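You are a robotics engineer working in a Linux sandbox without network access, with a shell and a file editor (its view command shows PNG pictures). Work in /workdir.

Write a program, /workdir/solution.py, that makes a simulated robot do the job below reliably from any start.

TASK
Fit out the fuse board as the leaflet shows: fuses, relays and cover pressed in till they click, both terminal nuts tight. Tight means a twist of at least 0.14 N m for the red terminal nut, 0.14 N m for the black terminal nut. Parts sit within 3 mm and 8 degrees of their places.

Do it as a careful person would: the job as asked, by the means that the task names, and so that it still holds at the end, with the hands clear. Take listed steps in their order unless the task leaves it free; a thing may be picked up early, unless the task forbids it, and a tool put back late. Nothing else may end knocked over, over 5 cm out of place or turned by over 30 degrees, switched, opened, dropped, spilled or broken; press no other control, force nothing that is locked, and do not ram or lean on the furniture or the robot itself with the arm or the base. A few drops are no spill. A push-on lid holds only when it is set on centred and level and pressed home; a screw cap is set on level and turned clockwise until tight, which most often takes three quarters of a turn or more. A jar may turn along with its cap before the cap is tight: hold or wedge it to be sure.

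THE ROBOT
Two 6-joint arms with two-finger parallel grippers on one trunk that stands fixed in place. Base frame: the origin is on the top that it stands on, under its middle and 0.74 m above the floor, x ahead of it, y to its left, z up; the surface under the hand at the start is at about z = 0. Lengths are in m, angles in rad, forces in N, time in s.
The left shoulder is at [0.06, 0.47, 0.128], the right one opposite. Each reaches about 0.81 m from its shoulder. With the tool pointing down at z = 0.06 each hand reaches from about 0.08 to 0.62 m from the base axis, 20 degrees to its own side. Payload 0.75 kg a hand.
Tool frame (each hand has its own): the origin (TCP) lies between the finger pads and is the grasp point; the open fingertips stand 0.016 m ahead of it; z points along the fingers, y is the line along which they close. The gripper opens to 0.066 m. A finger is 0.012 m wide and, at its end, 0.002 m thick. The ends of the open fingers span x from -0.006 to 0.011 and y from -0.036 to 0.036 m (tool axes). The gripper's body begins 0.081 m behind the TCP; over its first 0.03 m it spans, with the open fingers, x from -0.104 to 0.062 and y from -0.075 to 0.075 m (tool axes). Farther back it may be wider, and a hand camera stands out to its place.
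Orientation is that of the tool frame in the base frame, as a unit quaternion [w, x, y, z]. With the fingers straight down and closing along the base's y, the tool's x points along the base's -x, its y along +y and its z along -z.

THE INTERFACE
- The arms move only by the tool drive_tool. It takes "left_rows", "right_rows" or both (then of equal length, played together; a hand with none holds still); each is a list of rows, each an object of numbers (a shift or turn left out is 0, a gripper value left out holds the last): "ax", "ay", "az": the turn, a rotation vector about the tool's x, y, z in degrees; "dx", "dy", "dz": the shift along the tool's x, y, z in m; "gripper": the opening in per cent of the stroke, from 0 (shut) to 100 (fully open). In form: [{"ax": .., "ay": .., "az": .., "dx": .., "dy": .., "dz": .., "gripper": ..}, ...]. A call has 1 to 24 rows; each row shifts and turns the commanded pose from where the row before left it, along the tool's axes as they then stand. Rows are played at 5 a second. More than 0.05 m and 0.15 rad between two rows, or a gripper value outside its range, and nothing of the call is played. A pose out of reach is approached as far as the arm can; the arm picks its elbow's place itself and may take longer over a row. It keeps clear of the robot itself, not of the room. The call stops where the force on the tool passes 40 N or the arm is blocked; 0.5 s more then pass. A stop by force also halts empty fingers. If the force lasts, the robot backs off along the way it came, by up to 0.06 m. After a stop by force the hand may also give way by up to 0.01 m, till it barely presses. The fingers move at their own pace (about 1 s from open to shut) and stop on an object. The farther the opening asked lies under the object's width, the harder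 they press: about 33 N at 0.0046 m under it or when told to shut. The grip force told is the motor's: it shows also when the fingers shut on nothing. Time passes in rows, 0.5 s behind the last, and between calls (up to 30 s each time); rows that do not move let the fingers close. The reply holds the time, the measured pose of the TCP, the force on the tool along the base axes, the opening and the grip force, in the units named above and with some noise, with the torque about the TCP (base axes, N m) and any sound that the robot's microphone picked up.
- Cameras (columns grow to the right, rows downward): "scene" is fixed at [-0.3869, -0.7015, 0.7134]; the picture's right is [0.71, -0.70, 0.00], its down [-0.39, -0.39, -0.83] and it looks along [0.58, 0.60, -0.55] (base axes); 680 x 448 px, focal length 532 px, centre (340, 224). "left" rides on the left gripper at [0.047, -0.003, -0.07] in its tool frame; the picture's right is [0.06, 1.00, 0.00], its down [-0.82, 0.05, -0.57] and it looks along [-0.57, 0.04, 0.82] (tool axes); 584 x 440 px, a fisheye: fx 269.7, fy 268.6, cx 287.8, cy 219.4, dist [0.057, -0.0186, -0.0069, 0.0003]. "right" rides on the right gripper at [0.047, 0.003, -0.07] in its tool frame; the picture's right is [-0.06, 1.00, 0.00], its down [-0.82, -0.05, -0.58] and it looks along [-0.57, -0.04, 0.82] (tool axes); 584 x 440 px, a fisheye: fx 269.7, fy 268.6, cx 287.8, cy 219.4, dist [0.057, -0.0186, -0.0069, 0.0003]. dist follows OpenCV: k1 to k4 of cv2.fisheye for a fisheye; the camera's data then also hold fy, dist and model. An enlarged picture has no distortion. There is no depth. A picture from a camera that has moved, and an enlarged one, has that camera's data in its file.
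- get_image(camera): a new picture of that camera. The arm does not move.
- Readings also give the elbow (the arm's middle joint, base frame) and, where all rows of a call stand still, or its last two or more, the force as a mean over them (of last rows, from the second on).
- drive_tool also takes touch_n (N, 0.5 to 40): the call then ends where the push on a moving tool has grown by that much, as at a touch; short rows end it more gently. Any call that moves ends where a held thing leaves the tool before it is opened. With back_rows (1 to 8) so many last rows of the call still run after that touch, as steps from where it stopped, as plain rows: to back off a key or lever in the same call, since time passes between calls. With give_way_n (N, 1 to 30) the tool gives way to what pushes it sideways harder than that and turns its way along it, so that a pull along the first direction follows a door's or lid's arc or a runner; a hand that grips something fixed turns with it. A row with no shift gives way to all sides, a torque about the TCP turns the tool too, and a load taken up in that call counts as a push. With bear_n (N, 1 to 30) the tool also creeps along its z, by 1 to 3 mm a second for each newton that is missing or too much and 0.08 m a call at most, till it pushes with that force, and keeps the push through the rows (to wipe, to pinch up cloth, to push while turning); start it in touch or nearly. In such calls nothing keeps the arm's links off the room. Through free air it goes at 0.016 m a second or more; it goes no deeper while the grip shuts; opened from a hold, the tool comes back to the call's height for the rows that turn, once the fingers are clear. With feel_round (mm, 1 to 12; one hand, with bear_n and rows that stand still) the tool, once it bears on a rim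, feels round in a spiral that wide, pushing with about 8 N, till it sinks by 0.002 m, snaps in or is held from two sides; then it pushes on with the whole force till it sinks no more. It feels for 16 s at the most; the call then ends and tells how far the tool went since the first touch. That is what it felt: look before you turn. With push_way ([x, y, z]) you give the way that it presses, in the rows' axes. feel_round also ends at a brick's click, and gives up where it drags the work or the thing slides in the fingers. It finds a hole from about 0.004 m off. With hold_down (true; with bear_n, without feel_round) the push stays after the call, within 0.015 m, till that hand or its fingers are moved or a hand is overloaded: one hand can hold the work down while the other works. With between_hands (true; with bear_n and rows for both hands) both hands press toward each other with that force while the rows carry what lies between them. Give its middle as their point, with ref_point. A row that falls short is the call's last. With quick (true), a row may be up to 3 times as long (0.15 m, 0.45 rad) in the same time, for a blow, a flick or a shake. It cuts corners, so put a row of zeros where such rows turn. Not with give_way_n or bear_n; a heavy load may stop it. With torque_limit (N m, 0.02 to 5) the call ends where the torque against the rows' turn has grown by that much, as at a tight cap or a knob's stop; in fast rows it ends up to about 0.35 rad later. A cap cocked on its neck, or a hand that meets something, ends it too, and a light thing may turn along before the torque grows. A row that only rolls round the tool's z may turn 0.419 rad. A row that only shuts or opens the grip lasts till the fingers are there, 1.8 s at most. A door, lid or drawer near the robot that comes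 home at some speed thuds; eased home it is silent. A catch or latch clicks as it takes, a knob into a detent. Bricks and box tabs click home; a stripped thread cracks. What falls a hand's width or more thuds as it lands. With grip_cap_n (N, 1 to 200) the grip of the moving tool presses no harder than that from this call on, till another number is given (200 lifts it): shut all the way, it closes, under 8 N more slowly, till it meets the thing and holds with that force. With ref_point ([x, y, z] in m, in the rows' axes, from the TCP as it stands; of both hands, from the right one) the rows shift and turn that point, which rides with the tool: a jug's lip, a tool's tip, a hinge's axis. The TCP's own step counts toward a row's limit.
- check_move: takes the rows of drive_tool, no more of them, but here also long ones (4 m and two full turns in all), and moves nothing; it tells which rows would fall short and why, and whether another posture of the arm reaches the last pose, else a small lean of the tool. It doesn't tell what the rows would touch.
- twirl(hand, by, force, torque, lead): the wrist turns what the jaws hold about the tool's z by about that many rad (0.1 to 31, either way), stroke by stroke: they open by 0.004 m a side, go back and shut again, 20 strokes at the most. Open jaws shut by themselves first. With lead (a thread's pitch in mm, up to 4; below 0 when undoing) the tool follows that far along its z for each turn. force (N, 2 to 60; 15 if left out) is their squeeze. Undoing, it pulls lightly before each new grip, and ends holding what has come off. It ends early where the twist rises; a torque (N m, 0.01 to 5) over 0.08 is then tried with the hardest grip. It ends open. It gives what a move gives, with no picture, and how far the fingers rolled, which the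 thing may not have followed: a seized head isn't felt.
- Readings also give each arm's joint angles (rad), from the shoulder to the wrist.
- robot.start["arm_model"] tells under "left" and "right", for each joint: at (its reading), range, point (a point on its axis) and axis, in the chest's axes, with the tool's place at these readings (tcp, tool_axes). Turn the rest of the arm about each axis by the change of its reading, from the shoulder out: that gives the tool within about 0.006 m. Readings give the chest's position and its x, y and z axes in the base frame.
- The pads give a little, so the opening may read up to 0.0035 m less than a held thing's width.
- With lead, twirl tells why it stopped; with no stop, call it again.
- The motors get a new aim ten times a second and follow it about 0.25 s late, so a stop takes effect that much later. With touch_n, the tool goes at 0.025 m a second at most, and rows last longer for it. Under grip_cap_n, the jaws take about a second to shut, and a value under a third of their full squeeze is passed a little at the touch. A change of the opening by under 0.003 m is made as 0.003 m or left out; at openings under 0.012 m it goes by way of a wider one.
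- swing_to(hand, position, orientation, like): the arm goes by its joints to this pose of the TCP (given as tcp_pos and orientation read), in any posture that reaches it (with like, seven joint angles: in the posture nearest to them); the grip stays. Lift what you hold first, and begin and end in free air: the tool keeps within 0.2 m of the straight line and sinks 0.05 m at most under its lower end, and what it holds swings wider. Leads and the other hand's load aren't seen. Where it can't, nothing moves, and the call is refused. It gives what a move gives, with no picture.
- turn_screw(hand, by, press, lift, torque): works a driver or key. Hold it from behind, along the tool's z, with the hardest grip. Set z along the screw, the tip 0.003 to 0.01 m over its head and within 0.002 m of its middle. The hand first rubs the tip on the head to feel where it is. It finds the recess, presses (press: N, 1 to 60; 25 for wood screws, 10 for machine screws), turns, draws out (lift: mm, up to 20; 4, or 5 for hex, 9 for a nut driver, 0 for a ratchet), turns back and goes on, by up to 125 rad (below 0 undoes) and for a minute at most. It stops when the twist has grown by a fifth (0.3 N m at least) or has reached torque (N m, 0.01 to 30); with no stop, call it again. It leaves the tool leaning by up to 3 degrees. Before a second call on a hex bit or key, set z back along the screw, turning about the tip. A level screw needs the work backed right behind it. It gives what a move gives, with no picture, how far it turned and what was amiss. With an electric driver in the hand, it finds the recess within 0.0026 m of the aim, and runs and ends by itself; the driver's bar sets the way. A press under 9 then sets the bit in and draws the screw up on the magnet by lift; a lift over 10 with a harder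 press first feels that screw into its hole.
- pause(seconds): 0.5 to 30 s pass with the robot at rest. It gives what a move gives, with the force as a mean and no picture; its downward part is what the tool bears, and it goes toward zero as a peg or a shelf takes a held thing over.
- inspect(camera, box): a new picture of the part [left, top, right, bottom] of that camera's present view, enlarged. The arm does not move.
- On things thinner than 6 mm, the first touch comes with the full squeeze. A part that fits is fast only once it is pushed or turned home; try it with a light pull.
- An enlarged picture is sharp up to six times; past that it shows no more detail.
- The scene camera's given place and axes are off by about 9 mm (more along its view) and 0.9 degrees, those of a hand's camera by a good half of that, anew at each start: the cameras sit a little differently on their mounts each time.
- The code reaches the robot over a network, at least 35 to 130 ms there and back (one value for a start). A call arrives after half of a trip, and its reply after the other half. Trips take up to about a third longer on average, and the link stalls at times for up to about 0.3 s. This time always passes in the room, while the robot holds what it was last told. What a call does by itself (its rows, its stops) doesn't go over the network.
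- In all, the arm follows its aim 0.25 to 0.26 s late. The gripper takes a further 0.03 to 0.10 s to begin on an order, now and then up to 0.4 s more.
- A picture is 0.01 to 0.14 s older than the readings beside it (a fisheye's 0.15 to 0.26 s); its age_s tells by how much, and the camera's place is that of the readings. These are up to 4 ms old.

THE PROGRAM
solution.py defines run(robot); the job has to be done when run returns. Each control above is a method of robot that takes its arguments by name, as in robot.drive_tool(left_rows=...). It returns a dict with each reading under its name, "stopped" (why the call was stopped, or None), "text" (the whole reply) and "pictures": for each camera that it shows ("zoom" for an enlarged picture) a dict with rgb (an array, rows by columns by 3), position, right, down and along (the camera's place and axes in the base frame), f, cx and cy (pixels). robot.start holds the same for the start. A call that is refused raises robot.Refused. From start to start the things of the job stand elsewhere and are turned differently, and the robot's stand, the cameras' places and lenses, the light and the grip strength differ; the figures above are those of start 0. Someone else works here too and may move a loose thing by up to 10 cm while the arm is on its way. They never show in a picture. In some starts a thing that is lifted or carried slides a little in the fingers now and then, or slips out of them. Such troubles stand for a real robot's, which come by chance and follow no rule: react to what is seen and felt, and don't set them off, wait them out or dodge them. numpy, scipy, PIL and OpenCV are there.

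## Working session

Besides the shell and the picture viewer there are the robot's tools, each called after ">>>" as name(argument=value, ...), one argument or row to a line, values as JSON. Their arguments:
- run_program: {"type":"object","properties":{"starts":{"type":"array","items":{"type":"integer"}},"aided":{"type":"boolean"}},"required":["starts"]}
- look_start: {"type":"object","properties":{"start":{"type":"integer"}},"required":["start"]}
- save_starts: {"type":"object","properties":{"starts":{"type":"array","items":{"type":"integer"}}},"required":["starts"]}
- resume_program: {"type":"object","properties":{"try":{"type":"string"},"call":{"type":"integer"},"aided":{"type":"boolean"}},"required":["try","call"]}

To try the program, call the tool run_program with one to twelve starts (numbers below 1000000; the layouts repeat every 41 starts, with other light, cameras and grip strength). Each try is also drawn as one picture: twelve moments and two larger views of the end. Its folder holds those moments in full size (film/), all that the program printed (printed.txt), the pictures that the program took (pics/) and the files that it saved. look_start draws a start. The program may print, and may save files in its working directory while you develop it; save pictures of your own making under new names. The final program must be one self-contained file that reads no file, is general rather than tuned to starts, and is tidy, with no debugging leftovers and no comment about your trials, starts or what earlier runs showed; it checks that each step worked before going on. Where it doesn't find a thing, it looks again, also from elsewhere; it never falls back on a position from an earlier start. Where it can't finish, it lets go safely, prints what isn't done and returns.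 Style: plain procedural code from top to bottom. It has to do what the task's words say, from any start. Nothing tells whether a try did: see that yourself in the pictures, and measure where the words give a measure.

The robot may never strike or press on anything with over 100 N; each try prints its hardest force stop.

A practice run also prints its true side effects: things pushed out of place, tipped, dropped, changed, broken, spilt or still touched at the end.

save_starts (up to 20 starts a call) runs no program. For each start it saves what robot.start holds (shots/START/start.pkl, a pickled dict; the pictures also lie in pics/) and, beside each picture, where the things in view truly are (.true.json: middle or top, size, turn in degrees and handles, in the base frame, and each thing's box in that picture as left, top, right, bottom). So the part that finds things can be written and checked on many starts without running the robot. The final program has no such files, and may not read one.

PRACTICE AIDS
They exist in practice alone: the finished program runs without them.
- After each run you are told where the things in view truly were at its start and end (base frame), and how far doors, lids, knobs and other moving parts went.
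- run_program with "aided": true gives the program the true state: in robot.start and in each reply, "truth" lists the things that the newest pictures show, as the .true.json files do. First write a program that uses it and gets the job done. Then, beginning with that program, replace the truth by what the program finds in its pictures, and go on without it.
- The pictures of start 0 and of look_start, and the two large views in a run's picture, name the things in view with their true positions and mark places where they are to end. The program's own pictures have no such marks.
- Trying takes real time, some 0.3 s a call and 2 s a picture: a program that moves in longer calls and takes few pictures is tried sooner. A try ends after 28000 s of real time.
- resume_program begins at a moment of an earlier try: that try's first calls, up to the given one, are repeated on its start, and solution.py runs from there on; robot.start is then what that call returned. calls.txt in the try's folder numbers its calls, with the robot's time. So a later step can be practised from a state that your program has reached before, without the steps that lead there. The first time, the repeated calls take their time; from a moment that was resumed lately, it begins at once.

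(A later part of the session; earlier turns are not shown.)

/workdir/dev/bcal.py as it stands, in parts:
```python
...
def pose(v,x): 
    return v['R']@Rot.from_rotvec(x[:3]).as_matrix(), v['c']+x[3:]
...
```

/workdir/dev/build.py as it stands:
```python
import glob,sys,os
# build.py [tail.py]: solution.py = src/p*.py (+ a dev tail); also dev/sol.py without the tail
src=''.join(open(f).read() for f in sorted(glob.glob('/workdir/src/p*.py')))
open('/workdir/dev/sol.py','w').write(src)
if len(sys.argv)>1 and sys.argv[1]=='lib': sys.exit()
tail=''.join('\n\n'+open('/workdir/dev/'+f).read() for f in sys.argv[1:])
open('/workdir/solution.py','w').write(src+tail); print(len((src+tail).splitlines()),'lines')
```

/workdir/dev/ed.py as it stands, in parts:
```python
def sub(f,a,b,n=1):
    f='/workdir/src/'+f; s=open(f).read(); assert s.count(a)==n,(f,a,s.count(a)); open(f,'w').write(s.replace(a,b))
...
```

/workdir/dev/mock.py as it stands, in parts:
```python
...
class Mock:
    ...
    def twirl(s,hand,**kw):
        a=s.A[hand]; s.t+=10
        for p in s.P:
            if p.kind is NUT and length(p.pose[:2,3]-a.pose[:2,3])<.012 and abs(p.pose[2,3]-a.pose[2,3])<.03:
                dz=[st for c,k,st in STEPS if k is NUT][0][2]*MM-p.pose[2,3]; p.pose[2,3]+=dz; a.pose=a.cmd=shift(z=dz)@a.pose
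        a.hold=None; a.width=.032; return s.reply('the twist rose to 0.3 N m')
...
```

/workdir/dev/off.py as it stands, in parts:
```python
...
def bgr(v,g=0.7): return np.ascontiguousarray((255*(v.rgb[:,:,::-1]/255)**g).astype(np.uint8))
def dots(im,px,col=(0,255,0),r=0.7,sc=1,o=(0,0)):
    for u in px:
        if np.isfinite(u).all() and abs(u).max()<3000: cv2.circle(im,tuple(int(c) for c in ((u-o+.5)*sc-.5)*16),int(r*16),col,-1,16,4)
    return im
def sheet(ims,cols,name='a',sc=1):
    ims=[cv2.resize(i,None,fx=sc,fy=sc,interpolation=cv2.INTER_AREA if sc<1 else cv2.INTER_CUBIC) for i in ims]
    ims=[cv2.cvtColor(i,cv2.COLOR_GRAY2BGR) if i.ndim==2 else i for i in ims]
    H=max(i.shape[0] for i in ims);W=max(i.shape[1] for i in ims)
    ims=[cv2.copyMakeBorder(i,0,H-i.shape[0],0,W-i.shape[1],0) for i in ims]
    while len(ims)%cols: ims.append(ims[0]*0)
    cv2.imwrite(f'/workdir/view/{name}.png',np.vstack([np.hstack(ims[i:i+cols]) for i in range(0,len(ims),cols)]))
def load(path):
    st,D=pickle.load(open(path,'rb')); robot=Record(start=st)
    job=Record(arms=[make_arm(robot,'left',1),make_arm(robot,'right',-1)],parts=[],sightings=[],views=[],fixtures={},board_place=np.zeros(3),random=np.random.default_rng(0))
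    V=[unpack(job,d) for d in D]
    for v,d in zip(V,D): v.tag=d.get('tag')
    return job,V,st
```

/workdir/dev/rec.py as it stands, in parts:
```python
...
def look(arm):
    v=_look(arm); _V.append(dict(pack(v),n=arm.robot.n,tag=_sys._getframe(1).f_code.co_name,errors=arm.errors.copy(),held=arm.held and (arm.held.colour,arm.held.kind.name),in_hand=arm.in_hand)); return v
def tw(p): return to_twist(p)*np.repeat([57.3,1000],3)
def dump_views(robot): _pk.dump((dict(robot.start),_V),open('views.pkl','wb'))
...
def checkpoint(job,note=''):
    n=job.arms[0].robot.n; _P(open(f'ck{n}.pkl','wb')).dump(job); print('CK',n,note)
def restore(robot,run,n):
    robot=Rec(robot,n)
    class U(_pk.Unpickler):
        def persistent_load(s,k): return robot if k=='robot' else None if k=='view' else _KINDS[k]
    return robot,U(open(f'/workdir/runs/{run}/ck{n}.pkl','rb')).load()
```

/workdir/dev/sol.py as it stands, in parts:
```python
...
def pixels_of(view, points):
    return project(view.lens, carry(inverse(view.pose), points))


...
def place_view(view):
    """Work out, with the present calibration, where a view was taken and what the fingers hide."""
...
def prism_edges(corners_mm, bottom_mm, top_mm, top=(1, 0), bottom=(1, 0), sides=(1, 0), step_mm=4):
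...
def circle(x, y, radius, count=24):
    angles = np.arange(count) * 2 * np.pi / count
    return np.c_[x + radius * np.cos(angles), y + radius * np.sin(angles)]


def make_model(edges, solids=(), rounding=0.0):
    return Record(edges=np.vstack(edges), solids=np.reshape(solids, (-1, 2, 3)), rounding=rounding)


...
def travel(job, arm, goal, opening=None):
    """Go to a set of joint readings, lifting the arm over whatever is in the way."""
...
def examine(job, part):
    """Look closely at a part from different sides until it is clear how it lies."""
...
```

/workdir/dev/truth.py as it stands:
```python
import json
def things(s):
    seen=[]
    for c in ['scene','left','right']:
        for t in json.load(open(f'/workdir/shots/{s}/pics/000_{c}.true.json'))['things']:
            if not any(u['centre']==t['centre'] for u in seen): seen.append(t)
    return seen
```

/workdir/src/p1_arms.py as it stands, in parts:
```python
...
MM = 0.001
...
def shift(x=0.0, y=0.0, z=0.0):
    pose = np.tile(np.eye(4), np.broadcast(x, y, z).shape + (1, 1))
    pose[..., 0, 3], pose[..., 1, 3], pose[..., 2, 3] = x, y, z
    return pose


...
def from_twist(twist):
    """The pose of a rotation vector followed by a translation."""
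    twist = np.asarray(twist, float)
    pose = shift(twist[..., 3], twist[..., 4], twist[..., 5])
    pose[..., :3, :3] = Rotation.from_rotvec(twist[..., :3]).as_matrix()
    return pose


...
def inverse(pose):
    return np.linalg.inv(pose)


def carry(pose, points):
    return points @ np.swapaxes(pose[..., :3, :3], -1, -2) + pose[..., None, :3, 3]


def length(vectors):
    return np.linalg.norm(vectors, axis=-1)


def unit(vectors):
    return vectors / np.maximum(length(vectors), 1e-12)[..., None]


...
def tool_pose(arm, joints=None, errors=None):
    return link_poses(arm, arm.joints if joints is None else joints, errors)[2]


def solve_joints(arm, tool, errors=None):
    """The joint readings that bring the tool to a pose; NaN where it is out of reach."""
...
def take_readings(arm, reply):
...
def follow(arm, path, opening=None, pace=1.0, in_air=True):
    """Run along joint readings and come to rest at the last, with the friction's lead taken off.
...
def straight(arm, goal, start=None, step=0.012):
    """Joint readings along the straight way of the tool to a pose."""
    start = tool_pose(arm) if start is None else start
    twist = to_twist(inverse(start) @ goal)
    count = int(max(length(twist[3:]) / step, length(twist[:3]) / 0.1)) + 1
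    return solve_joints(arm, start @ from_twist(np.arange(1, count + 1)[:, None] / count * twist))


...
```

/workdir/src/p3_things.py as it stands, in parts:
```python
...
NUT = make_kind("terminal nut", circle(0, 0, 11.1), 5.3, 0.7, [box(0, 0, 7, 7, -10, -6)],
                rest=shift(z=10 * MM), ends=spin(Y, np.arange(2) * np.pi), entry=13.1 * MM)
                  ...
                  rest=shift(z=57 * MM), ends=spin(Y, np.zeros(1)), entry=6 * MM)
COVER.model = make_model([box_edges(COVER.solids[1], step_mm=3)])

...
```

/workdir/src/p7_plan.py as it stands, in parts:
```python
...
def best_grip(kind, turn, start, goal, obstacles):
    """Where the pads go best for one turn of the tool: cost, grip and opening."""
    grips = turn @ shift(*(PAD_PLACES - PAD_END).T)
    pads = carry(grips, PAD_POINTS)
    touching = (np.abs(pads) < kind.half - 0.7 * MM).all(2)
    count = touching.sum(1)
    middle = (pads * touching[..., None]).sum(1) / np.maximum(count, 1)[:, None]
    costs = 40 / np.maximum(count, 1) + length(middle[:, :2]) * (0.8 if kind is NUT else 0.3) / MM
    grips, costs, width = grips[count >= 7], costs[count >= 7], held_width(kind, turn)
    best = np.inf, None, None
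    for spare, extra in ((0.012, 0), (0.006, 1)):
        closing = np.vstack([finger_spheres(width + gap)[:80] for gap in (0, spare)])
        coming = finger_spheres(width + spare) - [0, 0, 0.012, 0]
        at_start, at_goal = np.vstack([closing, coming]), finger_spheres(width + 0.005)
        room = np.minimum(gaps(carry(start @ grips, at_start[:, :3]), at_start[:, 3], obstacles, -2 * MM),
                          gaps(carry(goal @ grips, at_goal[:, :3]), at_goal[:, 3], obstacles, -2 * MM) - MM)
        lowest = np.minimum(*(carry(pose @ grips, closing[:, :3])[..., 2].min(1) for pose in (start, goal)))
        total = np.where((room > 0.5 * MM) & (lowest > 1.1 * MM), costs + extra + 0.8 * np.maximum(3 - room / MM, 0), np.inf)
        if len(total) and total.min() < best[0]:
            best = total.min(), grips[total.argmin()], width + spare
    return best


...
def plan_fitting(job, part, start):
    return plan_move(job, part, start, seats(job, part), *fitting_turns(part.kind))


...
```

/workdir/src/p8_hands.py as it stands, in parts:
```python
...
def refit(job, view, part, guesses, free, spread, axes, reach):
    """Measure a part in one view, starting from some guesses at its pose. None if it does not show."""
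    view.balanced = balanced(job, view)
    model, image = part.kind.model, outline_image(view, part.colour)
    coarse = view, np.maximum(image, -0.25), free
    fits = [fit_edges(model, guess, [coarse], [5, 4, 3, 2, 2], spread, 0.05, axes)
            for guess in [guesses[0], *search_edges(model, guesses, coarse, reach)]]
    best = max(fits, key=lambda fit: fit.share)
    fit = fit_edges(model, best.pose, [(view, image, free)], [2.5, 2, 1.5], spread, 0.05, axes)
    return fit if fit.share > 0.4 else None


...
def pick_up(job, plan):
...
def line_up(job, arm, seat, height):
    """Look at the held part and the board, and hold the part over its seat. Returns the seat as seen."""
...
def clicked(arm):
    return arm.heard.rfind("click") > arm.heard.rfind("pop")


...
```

```bash
cd /workdir && cat dev/off.py dev/t20.py; ls runs/023_start2 runs/023_start3; tail -25 runs/023_start2/log.txt | cut -c1-260; tail -22 runs/023_start2/printed.txt; cat dev/ed.py dev/mock.py
```

```text
import os; os.environ['OMP_NUM_THREADS']='1'; os.environ['OPENBLAS_NUM_THREADS']='1'
import sys; sys.path.insert(0,'/workdir/dev')
import pickle,time,glob
import sol
from sol import *
np.set_printoptions(precision=2,suppress=True,linewidth=200)
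def unpack(job,d):
    arm=job.arms[d['arm']=='right']; rgb=d['rgb'].astype(np.float32)
    v=Record(arm=arm,joints=d['joints'],width=d['width'],lens=d['lens'],rgb=rgb,grey=blur(np.log(rgb.mean(2)+12),0.7)); place_view(v); return v
def bgr(v,g=0.7): return np.ascontiguousarray((255*(v.rgb[:,:,::-1]/255)**g).astype(np.uint8))
def dots(im,px,col=(0,255,0),r=0.7,sc=1,o=(0,0)):
    for u in px:
        if np.isfinite(u).all() and abs(u).max()<3000: cv2.circle(im,tuple(int(c) for c in ((u-o+.5)*sc-.5)*16),int(r*16),col,-1,16,4)
    return im
def sheet(ims,cols,name='a',sc=1):
    ims=[cv2.resize(i,None,fx=sc,fy=sc,interpolation=cv2.INTER_AREA if sc<1 else cv2.INTER_CUBIC) for i in ims]
    ims=[cv2.cvtColor(i,cv2.COLOR_GRAY2BGR) if i.ndim==2 else i for i in ims]
    H=max(i.shape[0] for i in ims);W=max(i.shape[1] for i in ims)
    ims=[cv2.copyMakeBorder(i,0,H-i.shape[0],0,W-i.shape[1],0) for i in ims]
    while len(ims)%cols: ims.append(ims[0]*0)
    cv2.imwrite(f'/workdir/view/{name}.png',np.vstack([np.hstack(ims[i:i+cols]) for i in range(0,len(ims),cols)]))
def load(path):
    st,D=pickle.load(open(path,'rb')); robot=Record(start=st)
    job=Record(arms=[make_arm(robot,'left',1),make_arm(robot,'right',-1)],parts=[],sightings=[],views=[],fixtures={},board_place=np.zeros(3),random=np.random.default_rng(0))
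    V=[unpack(job,d) for d in D]
    for v,d in zip(V,D): v.tag=d.get('tag')
    return job,V,st
from off import *
ims=[]
for run,ns in (('023_start2',(112,116,143,145,147,149,178,183,207,209,211,213)),):
    st,D=pickle.load(open(f'/workdir/runs/{run}/views.pkl','rb')); job,V,st=load(f'/workdir/runs/{run}/views.pkl')
    print([(d['n'],d['tag']) for d in D if d['tag']!='glance'])
    for n in ns:
        i=np.argmin([abs(d['n']-n) for d in D]); v=V[i]
        im=bgr(v,.6); im=cv2.resize(im,None,fx=.75,fy=.75,interpolation=cv2.INTER_AREA) if 170<n<190 else cv2.resize(im[90:255,185:404],None,fx=2,fy=2,interpolation=cv2.INTER_CUBIC)
        cv2.putText(im,str(D[i]['n']),(5,20),0,.7,(0,255,255),2); ims.append(im)
sheet(ims,4)
runs/023_start2:
calls.txt
ck120.pkl
ck134.pkl
ck151.pkl
ck165.pkl
ck187.pkl
ck198.pkl
ck214.pkl
ck25.pkl
ck86.pkl
ck99.pkl
film
film.png
log.txt
pics
printed.txt
solution.py
views.pkl

runs/023_start3:
calls.txt
ck102.pkl
ck116.pkl
ck138.pkl
ck46.pkl
ck67.pkl
ck80.pkl
film
film.png
log.txt
pics
printed.txt
solution.py
views.pkl
190 317.9 drive_tool right run<_run_code<_run_module_as_main {'right_rows': 2} [0.3077, -0.0166, 0.0908] [0.4, 3.0, 10.1] [-0.22, -0.12, -0.04] 0.0134 []
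191 318.9 drive_tool right run<_run_code<_run_module_as_main {'right_rows': 2} [0.3081, -0.0158, 0.0897] [1.7, 1.6, 14.3] [-0.03, -0.2, -0.03] 0.0134 ['heard: snap']
192 319.9 drive_tool right run<_run_code<_run_module_as_main {'right_rows': 2} [0.308, -0.0157, 0.0896] [4.4, 8.5, 21.8] [-0.21, 0.09, 0.01] 0.0134 []
193 320.8 drive_tool right run<_run_code<_run_module_as_main {'right_rows': 2} [0.308, -0.0156, 0.0896] [5.0, 10.6, 29.9] [-0.39, -0.05, 0.04] 0.0134 []
194 320.8 get_image right look<look<run<_run_code<_run_module_as_main {'camera': 'right'}     
195 322.1 drive_tool right ease_off<run<_run_code<_run_module_as_main {'right_rows': 3} [0.3081, -0.0158, 0.0898] [-3.4, -3.0, -3.7] [0.29, -0.28, -0.03] 0.0134 []
196 323.1 drive_tool right set_fingers<let_go<run<_run_code<_run_module_as_main {'right_rows': 1, 'grip_cap_n': 200} [0.3082, -0.0157, 0.0898] [1.0, 2.9, 0.5] [-0.19, 0.11, 0.04] 0.0205 []
197 324.8 drive_tool right glide<let_go<run {'right_rows': 6} [0.3084, -0.0161, 0.1242] [4.6, 6.7, 0.2] [-0.1, 0.11, 0.02] 0.0205 []
198 324.8 get_image right look<look<run<_run_code<_run_module_as_main {'camera': 'right'}     
199 327.8 drive_tool right travel<glance<look_at<examine {'right_rows': 11} [0.2274, -0.0829, 0.0973] [0.7, 1.7, 1.6] [-0.14, -0.02, 0.04] 0.066 []
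200 327.8 get_image right look<look<glance<look_at<examine<fetch {'camera': 'right'}     
201 330.5 drive_tool right travel<glance<look_at<examine {'right_rows': 10} [0.1594, -0.1038, 0.0836] [0.0, -0.4, 0.1] [-0.06, 0.01, -0.02] 0.066 []
202 330.5 get_image right look<look<glance<look_at<examine<fetch {'camera': 'right'}     
203 345.6 drive_tool right travel<pick_up<fetch<run {'right_rows': 24} [0.2039, -0.1166, 0.0567] [0.7, 0.4, 1.0] [-0.22, 0.09, -0.02] 0.0361 []
204 345.6 get_image right look<look<pick_up<fetch<run {'camera': 'right'}     
205 347.3 drive_tool right glide<pick_up<fetch<run {'right_rows': 5} [0.2053, -0.119, 0.0271] [0.8, 3.1, 0.4] [-0.16, 0.01, 0.02] 0.0361 []
206 348.4 drive_tool right glide<pick_up<fetch<run {'right_rows': 3} [0.2045, -0.1188, 0.0231] [-0.1, 0.9, 0.0] [-0.05, 0.02, 0.0] 0.0361 []
207 349.6 drive_tool right set_fingers<pick_up<fetch<run<_run_code {'right_rows': 1, 'grip_cap_n': 200} [0.2045, -0.1189, 0.0231] [0.5, 3.7, 1.2] [-0.16, 0.07, -0.02] 0.024 []
208 351.4 drive_tool right glide<pick_up<fetch<run {'right_rows': 6} [0.2039, -0.1204, 0.06] [-0.2, -0.2, -2.2] [0.16, -0.1, -0.01] 0.024 []
209 351.4 get_image right look<look<pick_up<fetch<run {'camera': 'right'}     
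210 356.4 drive_tool right travel<fetch<run {'right_rows': 21} [0.27, -0.1489, 0.0854] [1.0, 1.6, 0.1] [-0.01, 0.07, -0.02] 0.024 []
211 356.4 get_image right look<look<line_up<fetch<run {'camera': 'right'}     
212 358.0 drive_tool right glide<line_up<fetch<run {'right_rows': 4} [0.2704, -0.1501, 0.0687] [1.0, 1.0, 0.2] [-0.18, 0.06, 0.07] 0.024 []
213 358.0 get_image right look<look<line_up<fetch<run {'camera': 'right'}     
214 359.3 drive_tool right glide<line_up<fetch<run {'right_rows': 3} [0.2711, -0.15, 0.0644] [-0.2, 0.2, 0.0] [0.05, 0.06, -0.01] 0.024 []
exam clear [ 384.28 -371.23   56.56] 1.0 288.3
plan True right 2.5 [-180.01    0.      0.     -4.5     0.     12.3 ] 0.026000000000000006 0.1
  inhand 178 1.0 [ 0.09 -0.2  -0.22  0.2   0.03  0.4 ]
  inhand 181 1.0 [ 0.06  0.16 -0.01  0.22 -0.12 -0.03]
  inhand 183 0.98 [-0.01 -0.07  0.02  0.1   0.04 -0.07]
lined [ 0.24  0.07 -0.2  -0.92  0.68  9.36] [0. 0. 0. 0. 0. 0.]
CK 187 
  0.003 [-0.1   0.06  0.16  0.13 -0.36  3.23] [-5.1 -8.  -3.3] None []
  6 [ 0.07  0.07  0.01 -0.58  0.06  0.65] [1.9 4.8 5.8] None []
  12 [ 0.14  0.15  0.02 -0.69  0.07  0.15] [ 0.4  3.  10.1] None []
  18 [ 0.06  0.23  0.02 -1.51  0.44 -0.97] [ 1.7  1.6 14.3] None ['snap']
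  24 [ 0.22  0.24  0.02 -1.61  0.38 -1.06] [ 4.4  8.5 21.8] None ['snap']
  30 [ 0.22  0.24  0.02 -1.71  0.38 -1.06] [ 5.  10.6 29.9] None ['snap']
['snap']
CK 198 
exam black [ 212.18 -117.49    8.29] 0.2 330.5
plan True right 2.0 [-180.01    0.      0.     -4.5     0.     10.3 ] 0.0356 9.1
  inhand 209 0.5 [ 0.69 10.04 -0.37  3.85  0.05  0.21]
  inhand 211 None [ 0. -0. -0.  0.  0.  0.]
  inhand 213 None [ 0. -0. -0.  0.  0.  0.]
lined [-0.07  0.13  0.17 -0.13  0.07 15.63] [ 0.  0.  0. -0.  0.  0.]
CK 214 
def sub(f,a,b,n=1):
    f='/workdir/src/'+f; s=open(f).read(); assert s.count(a)==n,(f,a,s.count(a)); open(f,'w').write(s.replace(a,b))
def func(f,name,new):
    """replace top-level def name (up to the next top-level statement)"""
    import re
    f='/workdir/src/'+f; s=open(f).read(); m=re.search(r'^def %s\(.*?(?=^\S|\Z)'%name,s,re.S|re.M); assert m,(f,name)
    tail='\n\n\n' if m.end()<len(s) else '\n'
    open(f,'w').write(s[:m.start()]+(new.strip('\n')+tail if new.strip() else '')+s[m.end():])
def app(f,t): open('/workdir/src/'+f,'a').write(t)
"""Offline stand-in for the robot: ideal motion, box renderer, no contact. mock.py START [tail]"""
import os; os.environ['OMP_NUM_THREADS']='1'; os.environ['OPENBLAS_NUM_THREADS']='1'
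import sys,pickle,time,json; sys.path.insert(0,'/workdir/dev')
import numpy as np, cv2
from truth import things
G={'__name__':'sol'}; exec(compile(open('/workdir/solution.py').read(),'solution.py','exec'),G); globals().update({k:v for k,v in G.items() if k not in('__name__','sys','os')})
RGB=dict(red=(1,.28,.26),orange=(1.15,.55,.2),yellow=(1.14,.97,.15),green=(.28,.75,.36),blue=(.27,.48,1),cream=(1.05,1.01,.89),black=(.3,.3,.3),clear=(.7,.78,.8))
class Mock:
    class Refused(Exception): pass
    def __init__(s,S):
        s.start=pickle.load(open(f'/workdir/shots/{S}/start.pkl','rb')); s.t=0; s.r=np.random.default_rng(S); s.n=0; s.np=0
        s.A={n:make_arm(s,n,sd) for n,sd in (('left',1),('right',-1))}
        for a in s.A.values(): a.pose=tool_pose(a); a.hold=None
        s.board=pickle.load(open('/tmp/boards.pkl','rb'))[S]; s.P=[]; s.leaf=on_table(0.62,0,-90*DEG)@LEAFLET_SHEET
        for t in things(S):
            c=np.array(t['centre']); nm=t['name']
            if nm=='leaflet': s.leaf=on_table(c[0],c[1],t['yaw']*DEG)@LEAFLET_SHEET; continue
            K=COVER if 'cover' in nm else {'fuse':FUSE,'relay':RELAY,'nut':NUT}[nm.split()[-1]]
            mid=(K.skin.min(0)+K.skin.max(0))/2
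            R=spin(Z,t['yaw']*DEG+(np.pi*s.r.integers(2) if t['tilt']==90 else 0))@spin(Y,t['tilt']*DEG)
            if K is FUSE and t['tilt']==90 and c[2]>0.013: R=R@spin(Z,np.pi/2)
            s.P.append(Record(kind=K,colour='clear' if K is COVER else nm.split()[0],pose=shift(*c)@R@shift(*-mid)))
        pic=s.start['pictures']['left']; s.lens=make_view(s.A['left'],pic).lens
        s.rays=sight_rays(s.lens,np.stack(np.meshgrid(np.arange(584.),np.arange(440.)),-1)).astype(np.float32)
    def reply(s,text=''):
        d=dict(t=s.t,stopped=None,text=text,pictures={})
        for n,a in s.A.items():
            x,y,z,w=Rotation.from_matrix(a.pose[:3,:3]).as_quat()
            d.update({n+'_orientation':[w,x,y,z],n+'_tcp_pos':a.pose[:3,3],n+'_grip_width':a.width,n+'_wrist_force':[0,0,0],n+'_wrist_torque':[0,0,0]})
        return d
    def drive_tool(s,left_rows=None,right_rows=None,**kw):
        a=s.A['left' if left_rows else 'right']; rows=left_rows or right_rows; text=''; s.n+=1; assert len(rows)<=24
        for r in rows:
            tw=np.array([r.get(k,0) for k in('ax','ay','az','dx','dy','dz')])*np.repeat([DEG,1],3); assert length(tw[:3])<=.42 and length(tw[3:])<=.05
            a.cmd=getattr(a,'cmd',a.pose)@from_twist(tw); a.pose=a.cmd; s.t+=.2
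            if 'gripper' in r:
                w=r['gripper']/100*STROKE
                if a.hold and w>a.width+1e-3:
                    p=a.hold[0]; a.hold=None
                    if p.pose[2,3]<p.kind.rest[2,3]+0.004: p.pose[2,3]=p.kind.rest[2,3]
                if not a.hold:
                    for p in s.P:
                        h=inverse(a.pose)@p.pose; wd=held_width(p.kind,inverse(h))
                        if w<wd<=a.width+1e-3 and length(h[:3,3]-[.0045,0,.012])<.02:
                            h[1,3]=0; a.hold=p,h; w=wd-.001
                    a.width=w
            if a.hold:
                p,h=a.hold; q=inverse(s.board)@a.pose@h
                for c,k,seat in STEPS:
                    if k is p.kind and length(q[:2,3]-np.array(seat[:2])*MM)<.006 and q[2,3]<seat[2]*MM-.0003:
                        a.pose=shift(z=seat[2]*MM-q[2,3])@a.pose; text='click' if q[2,3]<seat[2]*MM-.01 else text
                p.pose=a.pose@h
        s.t+=.5; return s.reply(text)
    def pause(s,seconds): s.t+=seconds; return s.reply()
    def twirl(s,hand,**kw):
        a=s.A[hand]; s.t+=10
        for p in s.P:
            if p.kind is NUT and length(p.pose[:2,3]-a.pose[:2,3])<.012 and abs(p.pose[2,3]-a.pose[2,3])<.03:
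                dz=[st for c,k,st in STEPS if k is NUT][0][2]*MM-p.pose[2,3]; p.pose[2,3]+=dz; a.pose=a.cmd=shift(z=dz)@a.pose
        a.hold=None; a.width=.032; return s.reply('the twist rose to 0.3 N m')
    def get_image(s,camera):
        a=s.A[camera]; C=a.pose@a.mount; s.np+=1; o=C[:3,3]; d=s.rays@C[:3,:3].T.astype(np.float32)
        depth=np.where(d[...,2]<0,-o[2]/np.minimum(d[...,2],-1e-6),9).astype(np.float32); im=np.ones((440,584,3),np.float32)*np.where(depth<3,1,.7)[...,None].astype(np.float32)
        def solid(pose,b,col):
            q=carry(inverse(C)@pose,box_corners(b))
            if (unit(q)[:,2]<.1).any(): return
            u=project(s.lens,q); m=3+int(np.ptp(u,axis=0).max()*.15); lo=np.maximum(u.min(0).astype(int)-m,0); hi=np.maximum(u.max(0).astype(int)+m,0); c=np.s_[lo[1]:hi[1],lo[0]:hi[0]]
            I=inverse(pose); oo=I[:3,:3]@o+I[:3,3]; dd=d[c]@I[:3,:3].T+1e-9
            if dd.size==0: return
            t=(b[:,None,None]-oo)/dd; near=t.min(0); t0=near.max(-1); hit=(t0<t.max(0).min(-1))&(t0<depth[c])
            depth[c][hit]=t0[hit]; im[c][hit]=(.65+.35*np.abs(pose[2,:3]))[near.argmax(-1)[hit]][:,None]*col
        for b in BOARD_SOLIDS: solid(s.board,b,(.3,.3,.3))
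        for b in RACK_SOLIDS: solid(s.board,b,RGB['cream'])
        for p in s.P:
            b=p.kind.solids[0].copy()
            if p.kind is NUT:
                for k in range(6): solid(p.pose@spin(Z,k*30*DEG),box(0,0,11.6,3.2,-5,5),RGB[p.colour])
            else: solid(p.pose,b-np.array([[-1],[1]])*.0003,(.45,.45,.45) if p.kind is COVER else RGB[p.colour])
            for b in p.kind.solids[1:]: solid(p.pose,b,(1.35,1.35,1.35) if p.kind is FUSE else (.7,.5,.15) if p.kind is RELAY else RGB[p.colour])
        rgb=np.clip(cv2.GaussianBlur(im,(0,0),.7)*170+s.r.normal(0,2,im.shape),0,255).astype(np.uint8)
        pic=dict(s.start['pictures'][camera],rgb=rgb,position=o,right=C[:3,0],down=C[:3,1],along=C[:3,2]); s.last=rgb
        return dict(pictures={camera:pic})
def patch(M):
    def sight_board(job,view):
        job.board=M.board; job.board_place=np.zeros(3); job.fixtures['board']=M.board,BOARD_SOLIDS+RACK_SOLIDS; job.sightings.append(Record(arm=view.arm,of_board=True))
    def find_leaflet(job,views): job.fixtures['leaflet'],job.leaflet_found=(M.leaf,[LEAFLET_SOLID]),True
    G.update(sight_board=sight_board,find_leaflet=find_leaflet,fit_board=lambda job,view,wide=False:Record(pose=M.board,share=1,matched=500),add_sighting=lambda *a:None,calibrate=lambda job:None)
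if __name__=='__main__':
    os.makedirs('/tmp/mock',exist_ok=True); os.chdir('/tmp/mock')
    for S in map(int,sys.argv[1:]):
        M=Mock(S); patch(M); t0=time.time()
        try: G['run'](M)
        finally: cv2.imwrite('/workdir/view/m.png',M.last[...,::-1]) if hasattr(M,'last') else 0
        ok=sum(any(p.kind is k and p.colour==c and length((inverse(M.board)@p.pose)[:3,3]-np.array(seat)*MM)<.003 for p in M.P) for c,k,seat in STEPS)
        print('== start',S,'seated',ok,'calls',M.n,'pics',M.np,'t %.0f real %.0f'%(M.t,time.time()-t0),flush=True)
```

```bash
cd /workdir/dev && python3 build.py lib && cat > t21.py <<'E'
from off import *
run='023_start2'
st,D=pickle.load(open(f'/workdir/runs/{run}/views.pkl','rb')); job,V,st=load(f'/workdir/runs/{run}/views.pkl')
ims=[]
for n in (204,209,211,213):
    i=np.argmin([abs(d['n']-n) for d in D]); v=V[i]; v.arm.errors=D[i]['errors']; place_view(v)
    im=bgr(v,.5); im=cv2.resize(im[80:230,205:385],None,fx=4,fy=4,interpolation=cv2.INTER_CUBIC)
    if n>205:
        h=inverse(from_twist(np.r_[-np.pi,0,0,-.0045,0,.0103])); h=D[[d['n'] for d in D].index(209)]['in_hand']
        P=tool_pose(v.arm,v.joints)@h
        for r,z in ((11.8,6),(3.25,6)):
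            dots(im,pixels_of(v,carry(P,np.c_[circle(0,0,r,16),np.full(16,z)]*MM)),sc=4,o=(205,80),r=1.2)
    ims.append(im)
sheet(ims,2)
E
python3 t21.py
```

```text
(no output)
```

View /workdir/view/a.png

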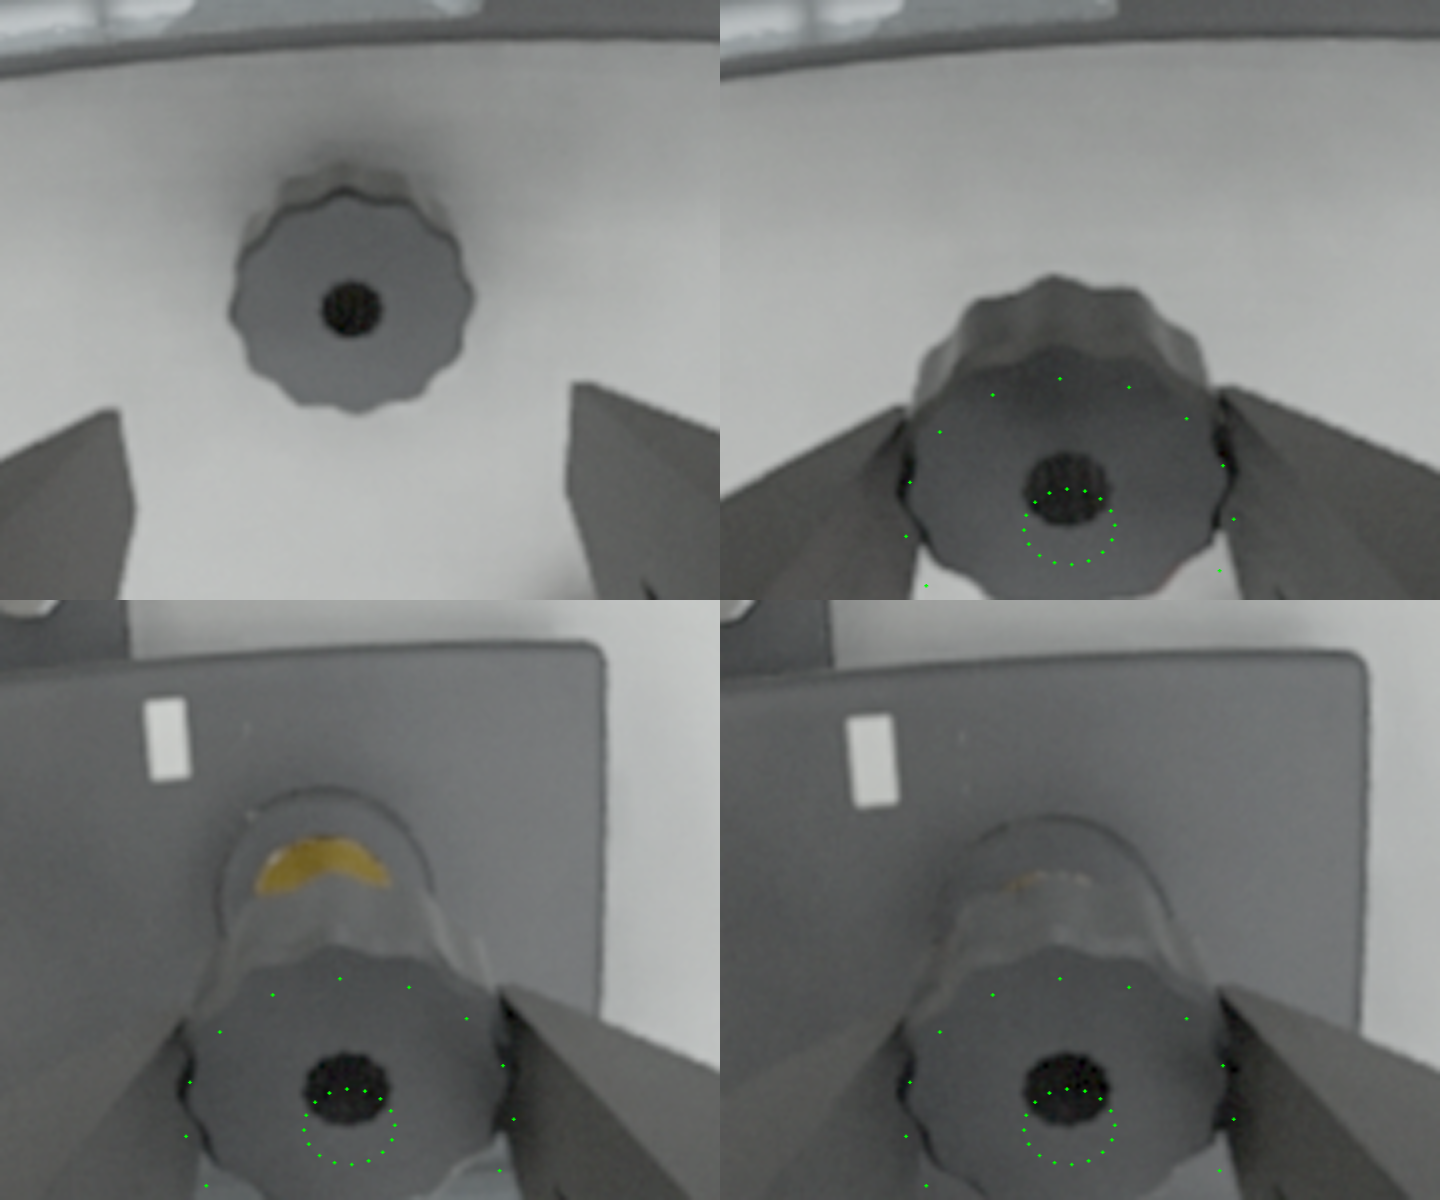

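```bash
cd /workdir/dev && python3 - <<'E'
from ed import *
sub('p3_things.py',"COVER.model = make_model(","NUT_HOLE = make_model([prism_edges(circle(0, 0, 3.2), 5, 6, top=(1, 1), bottom=(0, 0), sides=(0, 0))])\nCOVER.model = make_model(")
sub('p7_plan.py',"costs = 40 / np.maximum(count, 1) + length(middle[:, :2]) * (0.8 if kind is NUT else 0.3) / MM",
 "costs = 40 / np.maximum(count, 1) + length(0.8 * grips[:, :2, 3] if kind is NUT else 0.3 * middle[:, :2]) / MM")
sub('p8_hands.py','rfind("click")','rfind("snap")')
sub('p8_hands.py',"""    coarse = view, np.maximum(image, -0.25), free
""","""    coarse = view, np.maximum(image, -0.25), free
    if part.kind is NUT and unit(view.pose[:3, 3] - guesses[0][:3, 3]) @ guesses[0][:3, 2] > 0.6:
        model, image, guesses, spread = NUT_HOLE, view.grey, guesses[:1], spread * [0.01, 0.01, 0.01, 1, 1, 0.1]
        coarse = view, image, free
""")
E
cat > x10.py <<'E'
_mih=measure_in_hand
def measure_in_hand(job,arm,view):
    h=arm.in_hand; f=_mih(job,arm,view); print('  inhand',arm.robot.n,f and round(f.share,2),tw(inverse(h)@arm.in_hand),tw(arm.in_hand)); return f
def st(arm,seat,k): print(' ',k,tw(inverse(seat)@tool_pose(arm)@arm.in_hand),arm.force,arm.stopped,arm.heard.split())
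def run(robot):
    robot,job=restore(robot,'023_start2',198)
    try:
        for a in job.arms: a.aim=a.joints
        part=job.parts[10]; examine(job,part); print(tw(part.pose)); plan=plan_fitting(job,part,part.pose); arm=plan.arm; print(tw(plan.grip))
        p0=part.pose; pick_up(job,plan); print('refit',tw(inverse(p0)@part.pose))
        on=inverse(job.board)@plan.goal; e=part.kind.entry
        travel(job,arm,solve_joints(arm,shift(z=e+.022)@plan.goal@inverse(arm.in_hand)))
        line_up(job,arm,on,e+.006); seat=line_up(job,arm,on,e+.002); job.seat=seat; job.on=on; job.arm=arm; arm.heard=''
        st(arm,seat,'lined'); print(arm.joints); checkpoint(job)
        goal=seat@inverse(arm.in_hand)
        for h in (.012,.009,.006):
            follow(arm,straight(arm,shift(z=h)@goal),in_air=False); st(arm,seat,h)
        look(arm); checkpoint(job)
        for i in range(2):
            r=robot.twirl(hand=arm.name,by=6.0,force=15,torque=0.2,lead=1.0); take_readings(arm,r); print(r['text']); st(arm,seat,'tw'); look(arm)
    finally: dump_views(robot)
E
python3 build.py rec.py x10.py
```

```text
1504 lines
```

>>> resume_program(
  try="023_start2",
  call=198,
)

```text
start 2: the program ran to its end; ended at 414 s after 31 calls; force stops 0; side effects: none; picture: runs/025_start2/film.png
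truly, at the start (base frame, m): blue fuse middle [0.428, 0.028, 0.005], turned -107.0 degrees; red fuse middle [0.081, 0.185, 0.005], turned -2.0 degrees; orange fuse middle [0.176, 0.08, 0.005], turned 170.0 degrees; green fuse middle [0.394, 0.171, 0.005], turned 35.0 degrees; yellow fuse middle [0.24, 0.312, 0.007], turned -69.0 degrees; green fuse middle [0.125, -0.007, 0.005], turned -37.0 degrees; yellow fuse middle [0.435, 0.158, 0.005], turned 99.0 degrees; orange fuse middle [0.493, 0.338, 0.005], turned 21.0 degrees; black relay middle [0.18, 0.254, 0.018], turned 135.0 degrees; cream relay middle [0.332, 0.374, 0.018], turned 4.0 degrees; red terminal nut middle [0.154, -0.154, 0.008], turned 97.0 degrees; black terminal nut middle [0.212, -0.12, 0.008], turned 136.0 degrees; fuse cover middle [0.385, -0.37, 0.033], turned -24.0 degrees; leaflet middle [0.567, 0.01, 0.133], turned -91.0 degrees
truly, at the end (base frame, m): blue fuse middle [0.334, 0.056, 0.043], turned -90.0 degrees; red fuse middle [0.081, 0.185, 0.005], turned -2.0 degrees; orange fuse middle [0.176, 0.08, 0.005], turned 170.0 degrees; green fuse middle [0.394, 0.171, 0.005], turned 35.0 degrees; yellow fuse middle [0.24, 0.312, 0.007], turned -69.0 degrees; green fuse middle [0.125, -0.007, 0.005], turned -37.0 degrees; yellow fuse middle [0.435, 0.158, 0.005], turned 99.0 degrees; orange fuse middle [0.493, 0.338, 0.005], turned 21.0 degrees; black relay middle [0.336, -0.09, 0.044], turned -89.0 degrees; cream relay middle [0.284, -0.09, 0.044], turned 89.0 degrees; red terminal nut middle [0.154, -0.154, 0.008], turned 97.0 degrees; black terminal nut middle [0.274, -0.16, 0.044], turned -144.0 degrees; fuse cover middle [0.31, -0.022, 0.053], turned 90.0 degrees; leaflet middle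 [0.567, 0.01, 0.133], turned -91.0 degrees
31]
  inhand 217 1.0 [ 0.   -0.    0.   -0.23 -0.   -0.34] [-180.01    0.      0.01    1.27   -0.1    11.65]
  lined [ 0.19  0.19  0.48  0.54  0.54 14.78] [ 3.8  4.4 -0.3] None []
[ 0.96  0.18  1.9   0.04  1.06 -0.67]
CK 221 
  0.012 [-0.29  0.02 -0.    0.71 -0.87 12.76] [-1.2 -2.1 -0.9] None []
  0.009 [-0.05  0.12  0.01 -0.12 -0.04 10.97] [-0.4 -0.4  3.1] None []
  0.006 [ 0.26  0.46 -0.13 -1.82 -0.02  7.97] [-0.6 -1.1 -1. ] None []
CK 225 
t: 409.5
left_tcp_pos: [0.2646, 0.4444, 0.3876]
left_orientation: [0.32, 0.057, 0.945, -0.027]
left_wrist_force: [0.3, 0.1, 0.2]
left_wrist_torque: [-0.02, 0.02, 0.0]
left_grip_width: 0.0279
left_gripper_force: 0.1
left_joint angles: [0.098, -0.777, 0.0, 1.777, 0.028, 1.487, -0.014]
left_elbow: [-0.107, 0.486, 0.3839]
right_tcp_pos: [0.2717, -0.1574, 0.0786]
right_orientation: [-0.015, -0.337, 0.941, 0.01]
right_wrist_force: [-0.5, 0.0, -1.1]
right_wrist_torque: [0.2, -0.06, -0.05]
right_grip_width: 0.066
right_gripper_force: 0.1
right_joint angles: [0.958, 0.18, 0.0, 1.855, 0.037, 1.121, 0.253]
right_elbow: [0.124, -0.3779, 0.4131]
chest position: [0.0001, 0.0001, 0.128]
chest axes: [[1.0, 0.0, 0.0], [0.0, 1.0, 0.0], [0.0, 0.0, 1.0]]
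stopped: the force on the tool changed by as much as was asked; the commanded pose is now the measured one
fingers rolled: 3.316
strokes: 2
  tw [ -0.18  -0.88 -52.14  -1.26  -1.02  26.27] [-0.5  0.  -1.1] the force on the tool changed by as much as was asked; the commanded pose is now the measured one []
t: 414.0
left_tcp_pos: [0.2647, 0.4444, 0.3876]
left_orientation: [0.32, 0.057, 0.945, -0.027]
left_wrist_force: [0.3, 0.4, -0.1]
left_mean force: [0.15, 0.0, -0.13]
left_wrist_torque: [0.04, -0.01, 0.02]
left_grip_width: 0.0279
left_gripper_force: 0.0
left_joint angles: [0.098, -0.777, 0.0, 1.777, 0.028, 1.487, -0.014]
left_elbow: [-0.107, 0.486, 0.3839]
right_tcp_pos: [0.2708, -0.159, 0.079]
right_orientation: [-0.019, -0.331, 0.943, 0.006]
right_wrist_force: [-0.3, -0.9, -0.6]
right_mean force: [-0.41, -1.21, -0.29]
right_wrist_torque: [0.1, -0.01, 0.0]
right_grip_width: 0.0
right_gripper_force: 23.0
right_joint angles: [0.958, 0.18, 0.0, 1.855, 0.035, 1.131, 0.267]
right_elbow: [0.124, -0.3779, 0.4131]
chest position: [0.0001, 0.0001, 0.128]
chest axes: [[1.0, 0.0, 0.0], [0.0, 1.0, 0.0], [0.0, 0.0, 1.0]]
fingers rolled: 0.0
strokes: 0
stopped: the jaws are shut, and hold nothing
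  tw [ -0.15  -1.54 -52.88   0.46  -1.94  26.7 ] [-0.3 -0.9 -0.6] the jaws are shut, and hold nothing []
```

```bash
cd /workdir && head -12 runs/025_start2/printed.txt; tail -12 runs/025_start2/log.txt | cut -c1-330; tail -8 runs/025_start2/calls.txt | cut -c1-200; ls runs/025_start2/film runs/025_start2/pics | tail -30; cd dev; cat > t21.py <<'E'
from off import *
import sys
run=sys.argv[1]
st,D=pickle.load(open(f'/workdir/runs/{run}/views.pkl','rb')); job,V,st=load(f'/workdir/runs/{run}/views.pkl')
ims=[]
for v,d in list(zip(V,D))[-int(sys.argv[2]):]:
    im=bgr(v,.6); im=cv2.resize(im[70:250,185:405],None,fx=2.2,fy=2.2,interpolation=cv2.INTER_CUBIC); cv2.putText(im,str(d['n']),(5,20),0,.7,(0,255,255),2)
    ims.append(im)
sheet(ims,3)
E
python3 t21.py 025_start2 6
```

```text
[   0.      0.      0.    212.01 -117.22    8.46]
[-180.01    0.      0.      0.     -0.     10.3 ]
  inhand 213 1.0 [-0.   -0.   -0.    2.36  0.07 -0.36] [180.01   0.    -0.     1.75  -0.07  10.97]
refit [ 0.   -0.   -0.   -1.65 -2.22 -0.02]
  inhand 215 1.0 [ 0.   -0.    0.   -0.25  0.03 -0.33] [-180.01    0.      0.01    1.51   -0.1    11.31]
  inhand 217 1.0 [ 0.   -0.    0.   -0.23 -0.   -0.34] [-180.01    0.      0.01    1.27   -0.1    11.65]
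  lined [ 0.19  0.19  0.48  0.54  0.54 14.78] [ 3.8  4.4 -0.3] None []
[ 0.96  0.18  1.9   0.04  1.06 -0.67]
CK 221 
  0.012 [-0.29  0.02 -0.    0.71 -0.87 12.76] [-1.2 -2.1 -0.9] None []
  0.009 [-0.05  0.12  0.01 -0.12 -0.04 10.97] [-0.4 -0.4  3.1] None []
  0.006 [ 0.26  0.46 -0.13 -1.82 -0.02  7.97] [-0.6 -1.1 -1. ] None []
218 363.4 drive_tool right glide<line_up<run {'right_rows': 3} [0.272, -0.157, 0.0677] [-0.2, 0.8, -0.7] [0.05, -0.12, -0.01] 0.024 []
219 364.6 drive_tool right glide<line_up<run {'right_rows': 3} [0.2733, -0.1588, 0.0669] [4.3, 3.4, 0.1] [-0.15, 0.15, -0.03] 0.024 []
220 365.8 drive_tool right glide<line_up<run {'right_rows': 3} [0.271, -0.1577, 0.0671] [1.8, 3.7, -0.8] [-0.02, -0.08, 0.04] 0.024 []
221 367.0 drive_tool right glide<line_up<run {'right_rows': 3} [0.2722, -0.159, 0.0671] [3.8, 4.4, -0.3] [-0.05, 0.14, -0.02] 0.024 []
222 368.1 drive_tool right run<_run_code<_run_module_as_main {'right_rows': 3} [0.2709, -0.1591, 0.0651] [-1.2, -2.1, -0.9] [0.11, -0.14, 0.06] 0.024 []
223 369.3 drive_tool right run<_run_code<_run_module_as_main {'right_rows': 3} [0.2717, -0.1583, 0.0633] [-0.4, -0.4, 3.1] [-0.03, 0.07, -0.01] 0.024 []
224 370.5 drive_tool right run<_run_code<_run_module_as_main {'right_rows': 3} [0.2717, -0.1567, 0.0603] [-0.6, -1.1, -1.0] [0.13, -0.05, -0.03] 0.024 []
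225 370.5 get_image right look<look<run<_run_code<_run_module_as_main {'camera': 'right'}     
226 409.5 twirl right run<_run_code<_run_module_as_main {'hand': 'right', 'by': 6.0, 'force': 15, 'torque': 0.2, 'lead': 1.0} [0.2717, -0.1574, 0.0786] [-0.5, 0.0, -1.1] [0.2, -0.06, -0.05] 0.066 ['stopped: the force on the tool changed by as much as was asked; the commanded pose is now the measured one', 'fingers rolled: 3.316'
227 409.5 get_image right look<look<run<_run_code<_run_module_as_main {'camera': 'right'}     
228 414.0 twirl right run<_run_code<_run_module_as_main {'hand': 'right', 'by': 6.0, 'force': 15, 'torque': 0.2, 'lead': 1.0} [0.2708, -0.159, 0.079] [-0.3, -0.9, -0.6] [0.1, -0.01, 0.0] 0.0 ['fingers rolled: 0.0', 'strokes: 0', 'stopped: the jaws are shut, and hold nothing']
229 414.0 get_image right look<look<run<_run_code<_run_module_as_main {'camera': 'right'}     
222 368.1 s drive_tool
223 369.3 s drive_tool
224 370.5 s drive_tool
225 370.6 s get_image
226 409.5 s twirl
227 409.5 s get_image
228 414.0 s twirl
229 414.1 s get_image
04_104s.png
05_131s.png
06_157s.png
07_190s.png
08_228s.png
09_288s.png
10_346s.png
11_414s.png

runs/025_start2/pics:
230_right.json
230_right.png
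232_right.json
232_right.png
234_right.json
234_right.png
238_right.json
238_right.png
246_right.json
246_right.png
248_right.json
248_right.png
250_right.json
250_right.png
259_right.json
259_right.png
262_right.json
262_right.png
264_right.json
264_right.pngTraceback (most recent call last):
  File "/workdir/dev/t21.py", line 4, in <module>
    st,D=pickle.load(open(f'/workdir/runs/{run}/views.pkl','rb')); job,V,st=load(f'/workdir/runs/{run}/views.pkl')
                                                                            ~~~~^^^^^^^^^^^^^^^^^^^^^^^^^^^^^^^^^^
  File "/workdir/dev/off.py", line 24, in load
    job=Record(arms=[make_arm(robot,'left',1),make_arm(robot,'right',-1)],parts=[],sightings=[],views=[],fixtures={},board_place=np.zeros(3),random=np.random.default_rng(0))
                     ~~~~~~~~^^^^^^^^^^^^^^^^
  File "/workdir/dev/sol.py", line 178, in make_arm
    arm.mount = inverse(tool_pose(arm)) @ camera_frame(robot.start["pictures"][name])
                                                       ~~~~~~~~~~~~~~~~~~~~~~~^^^^^^
KeyError: 'left'
```

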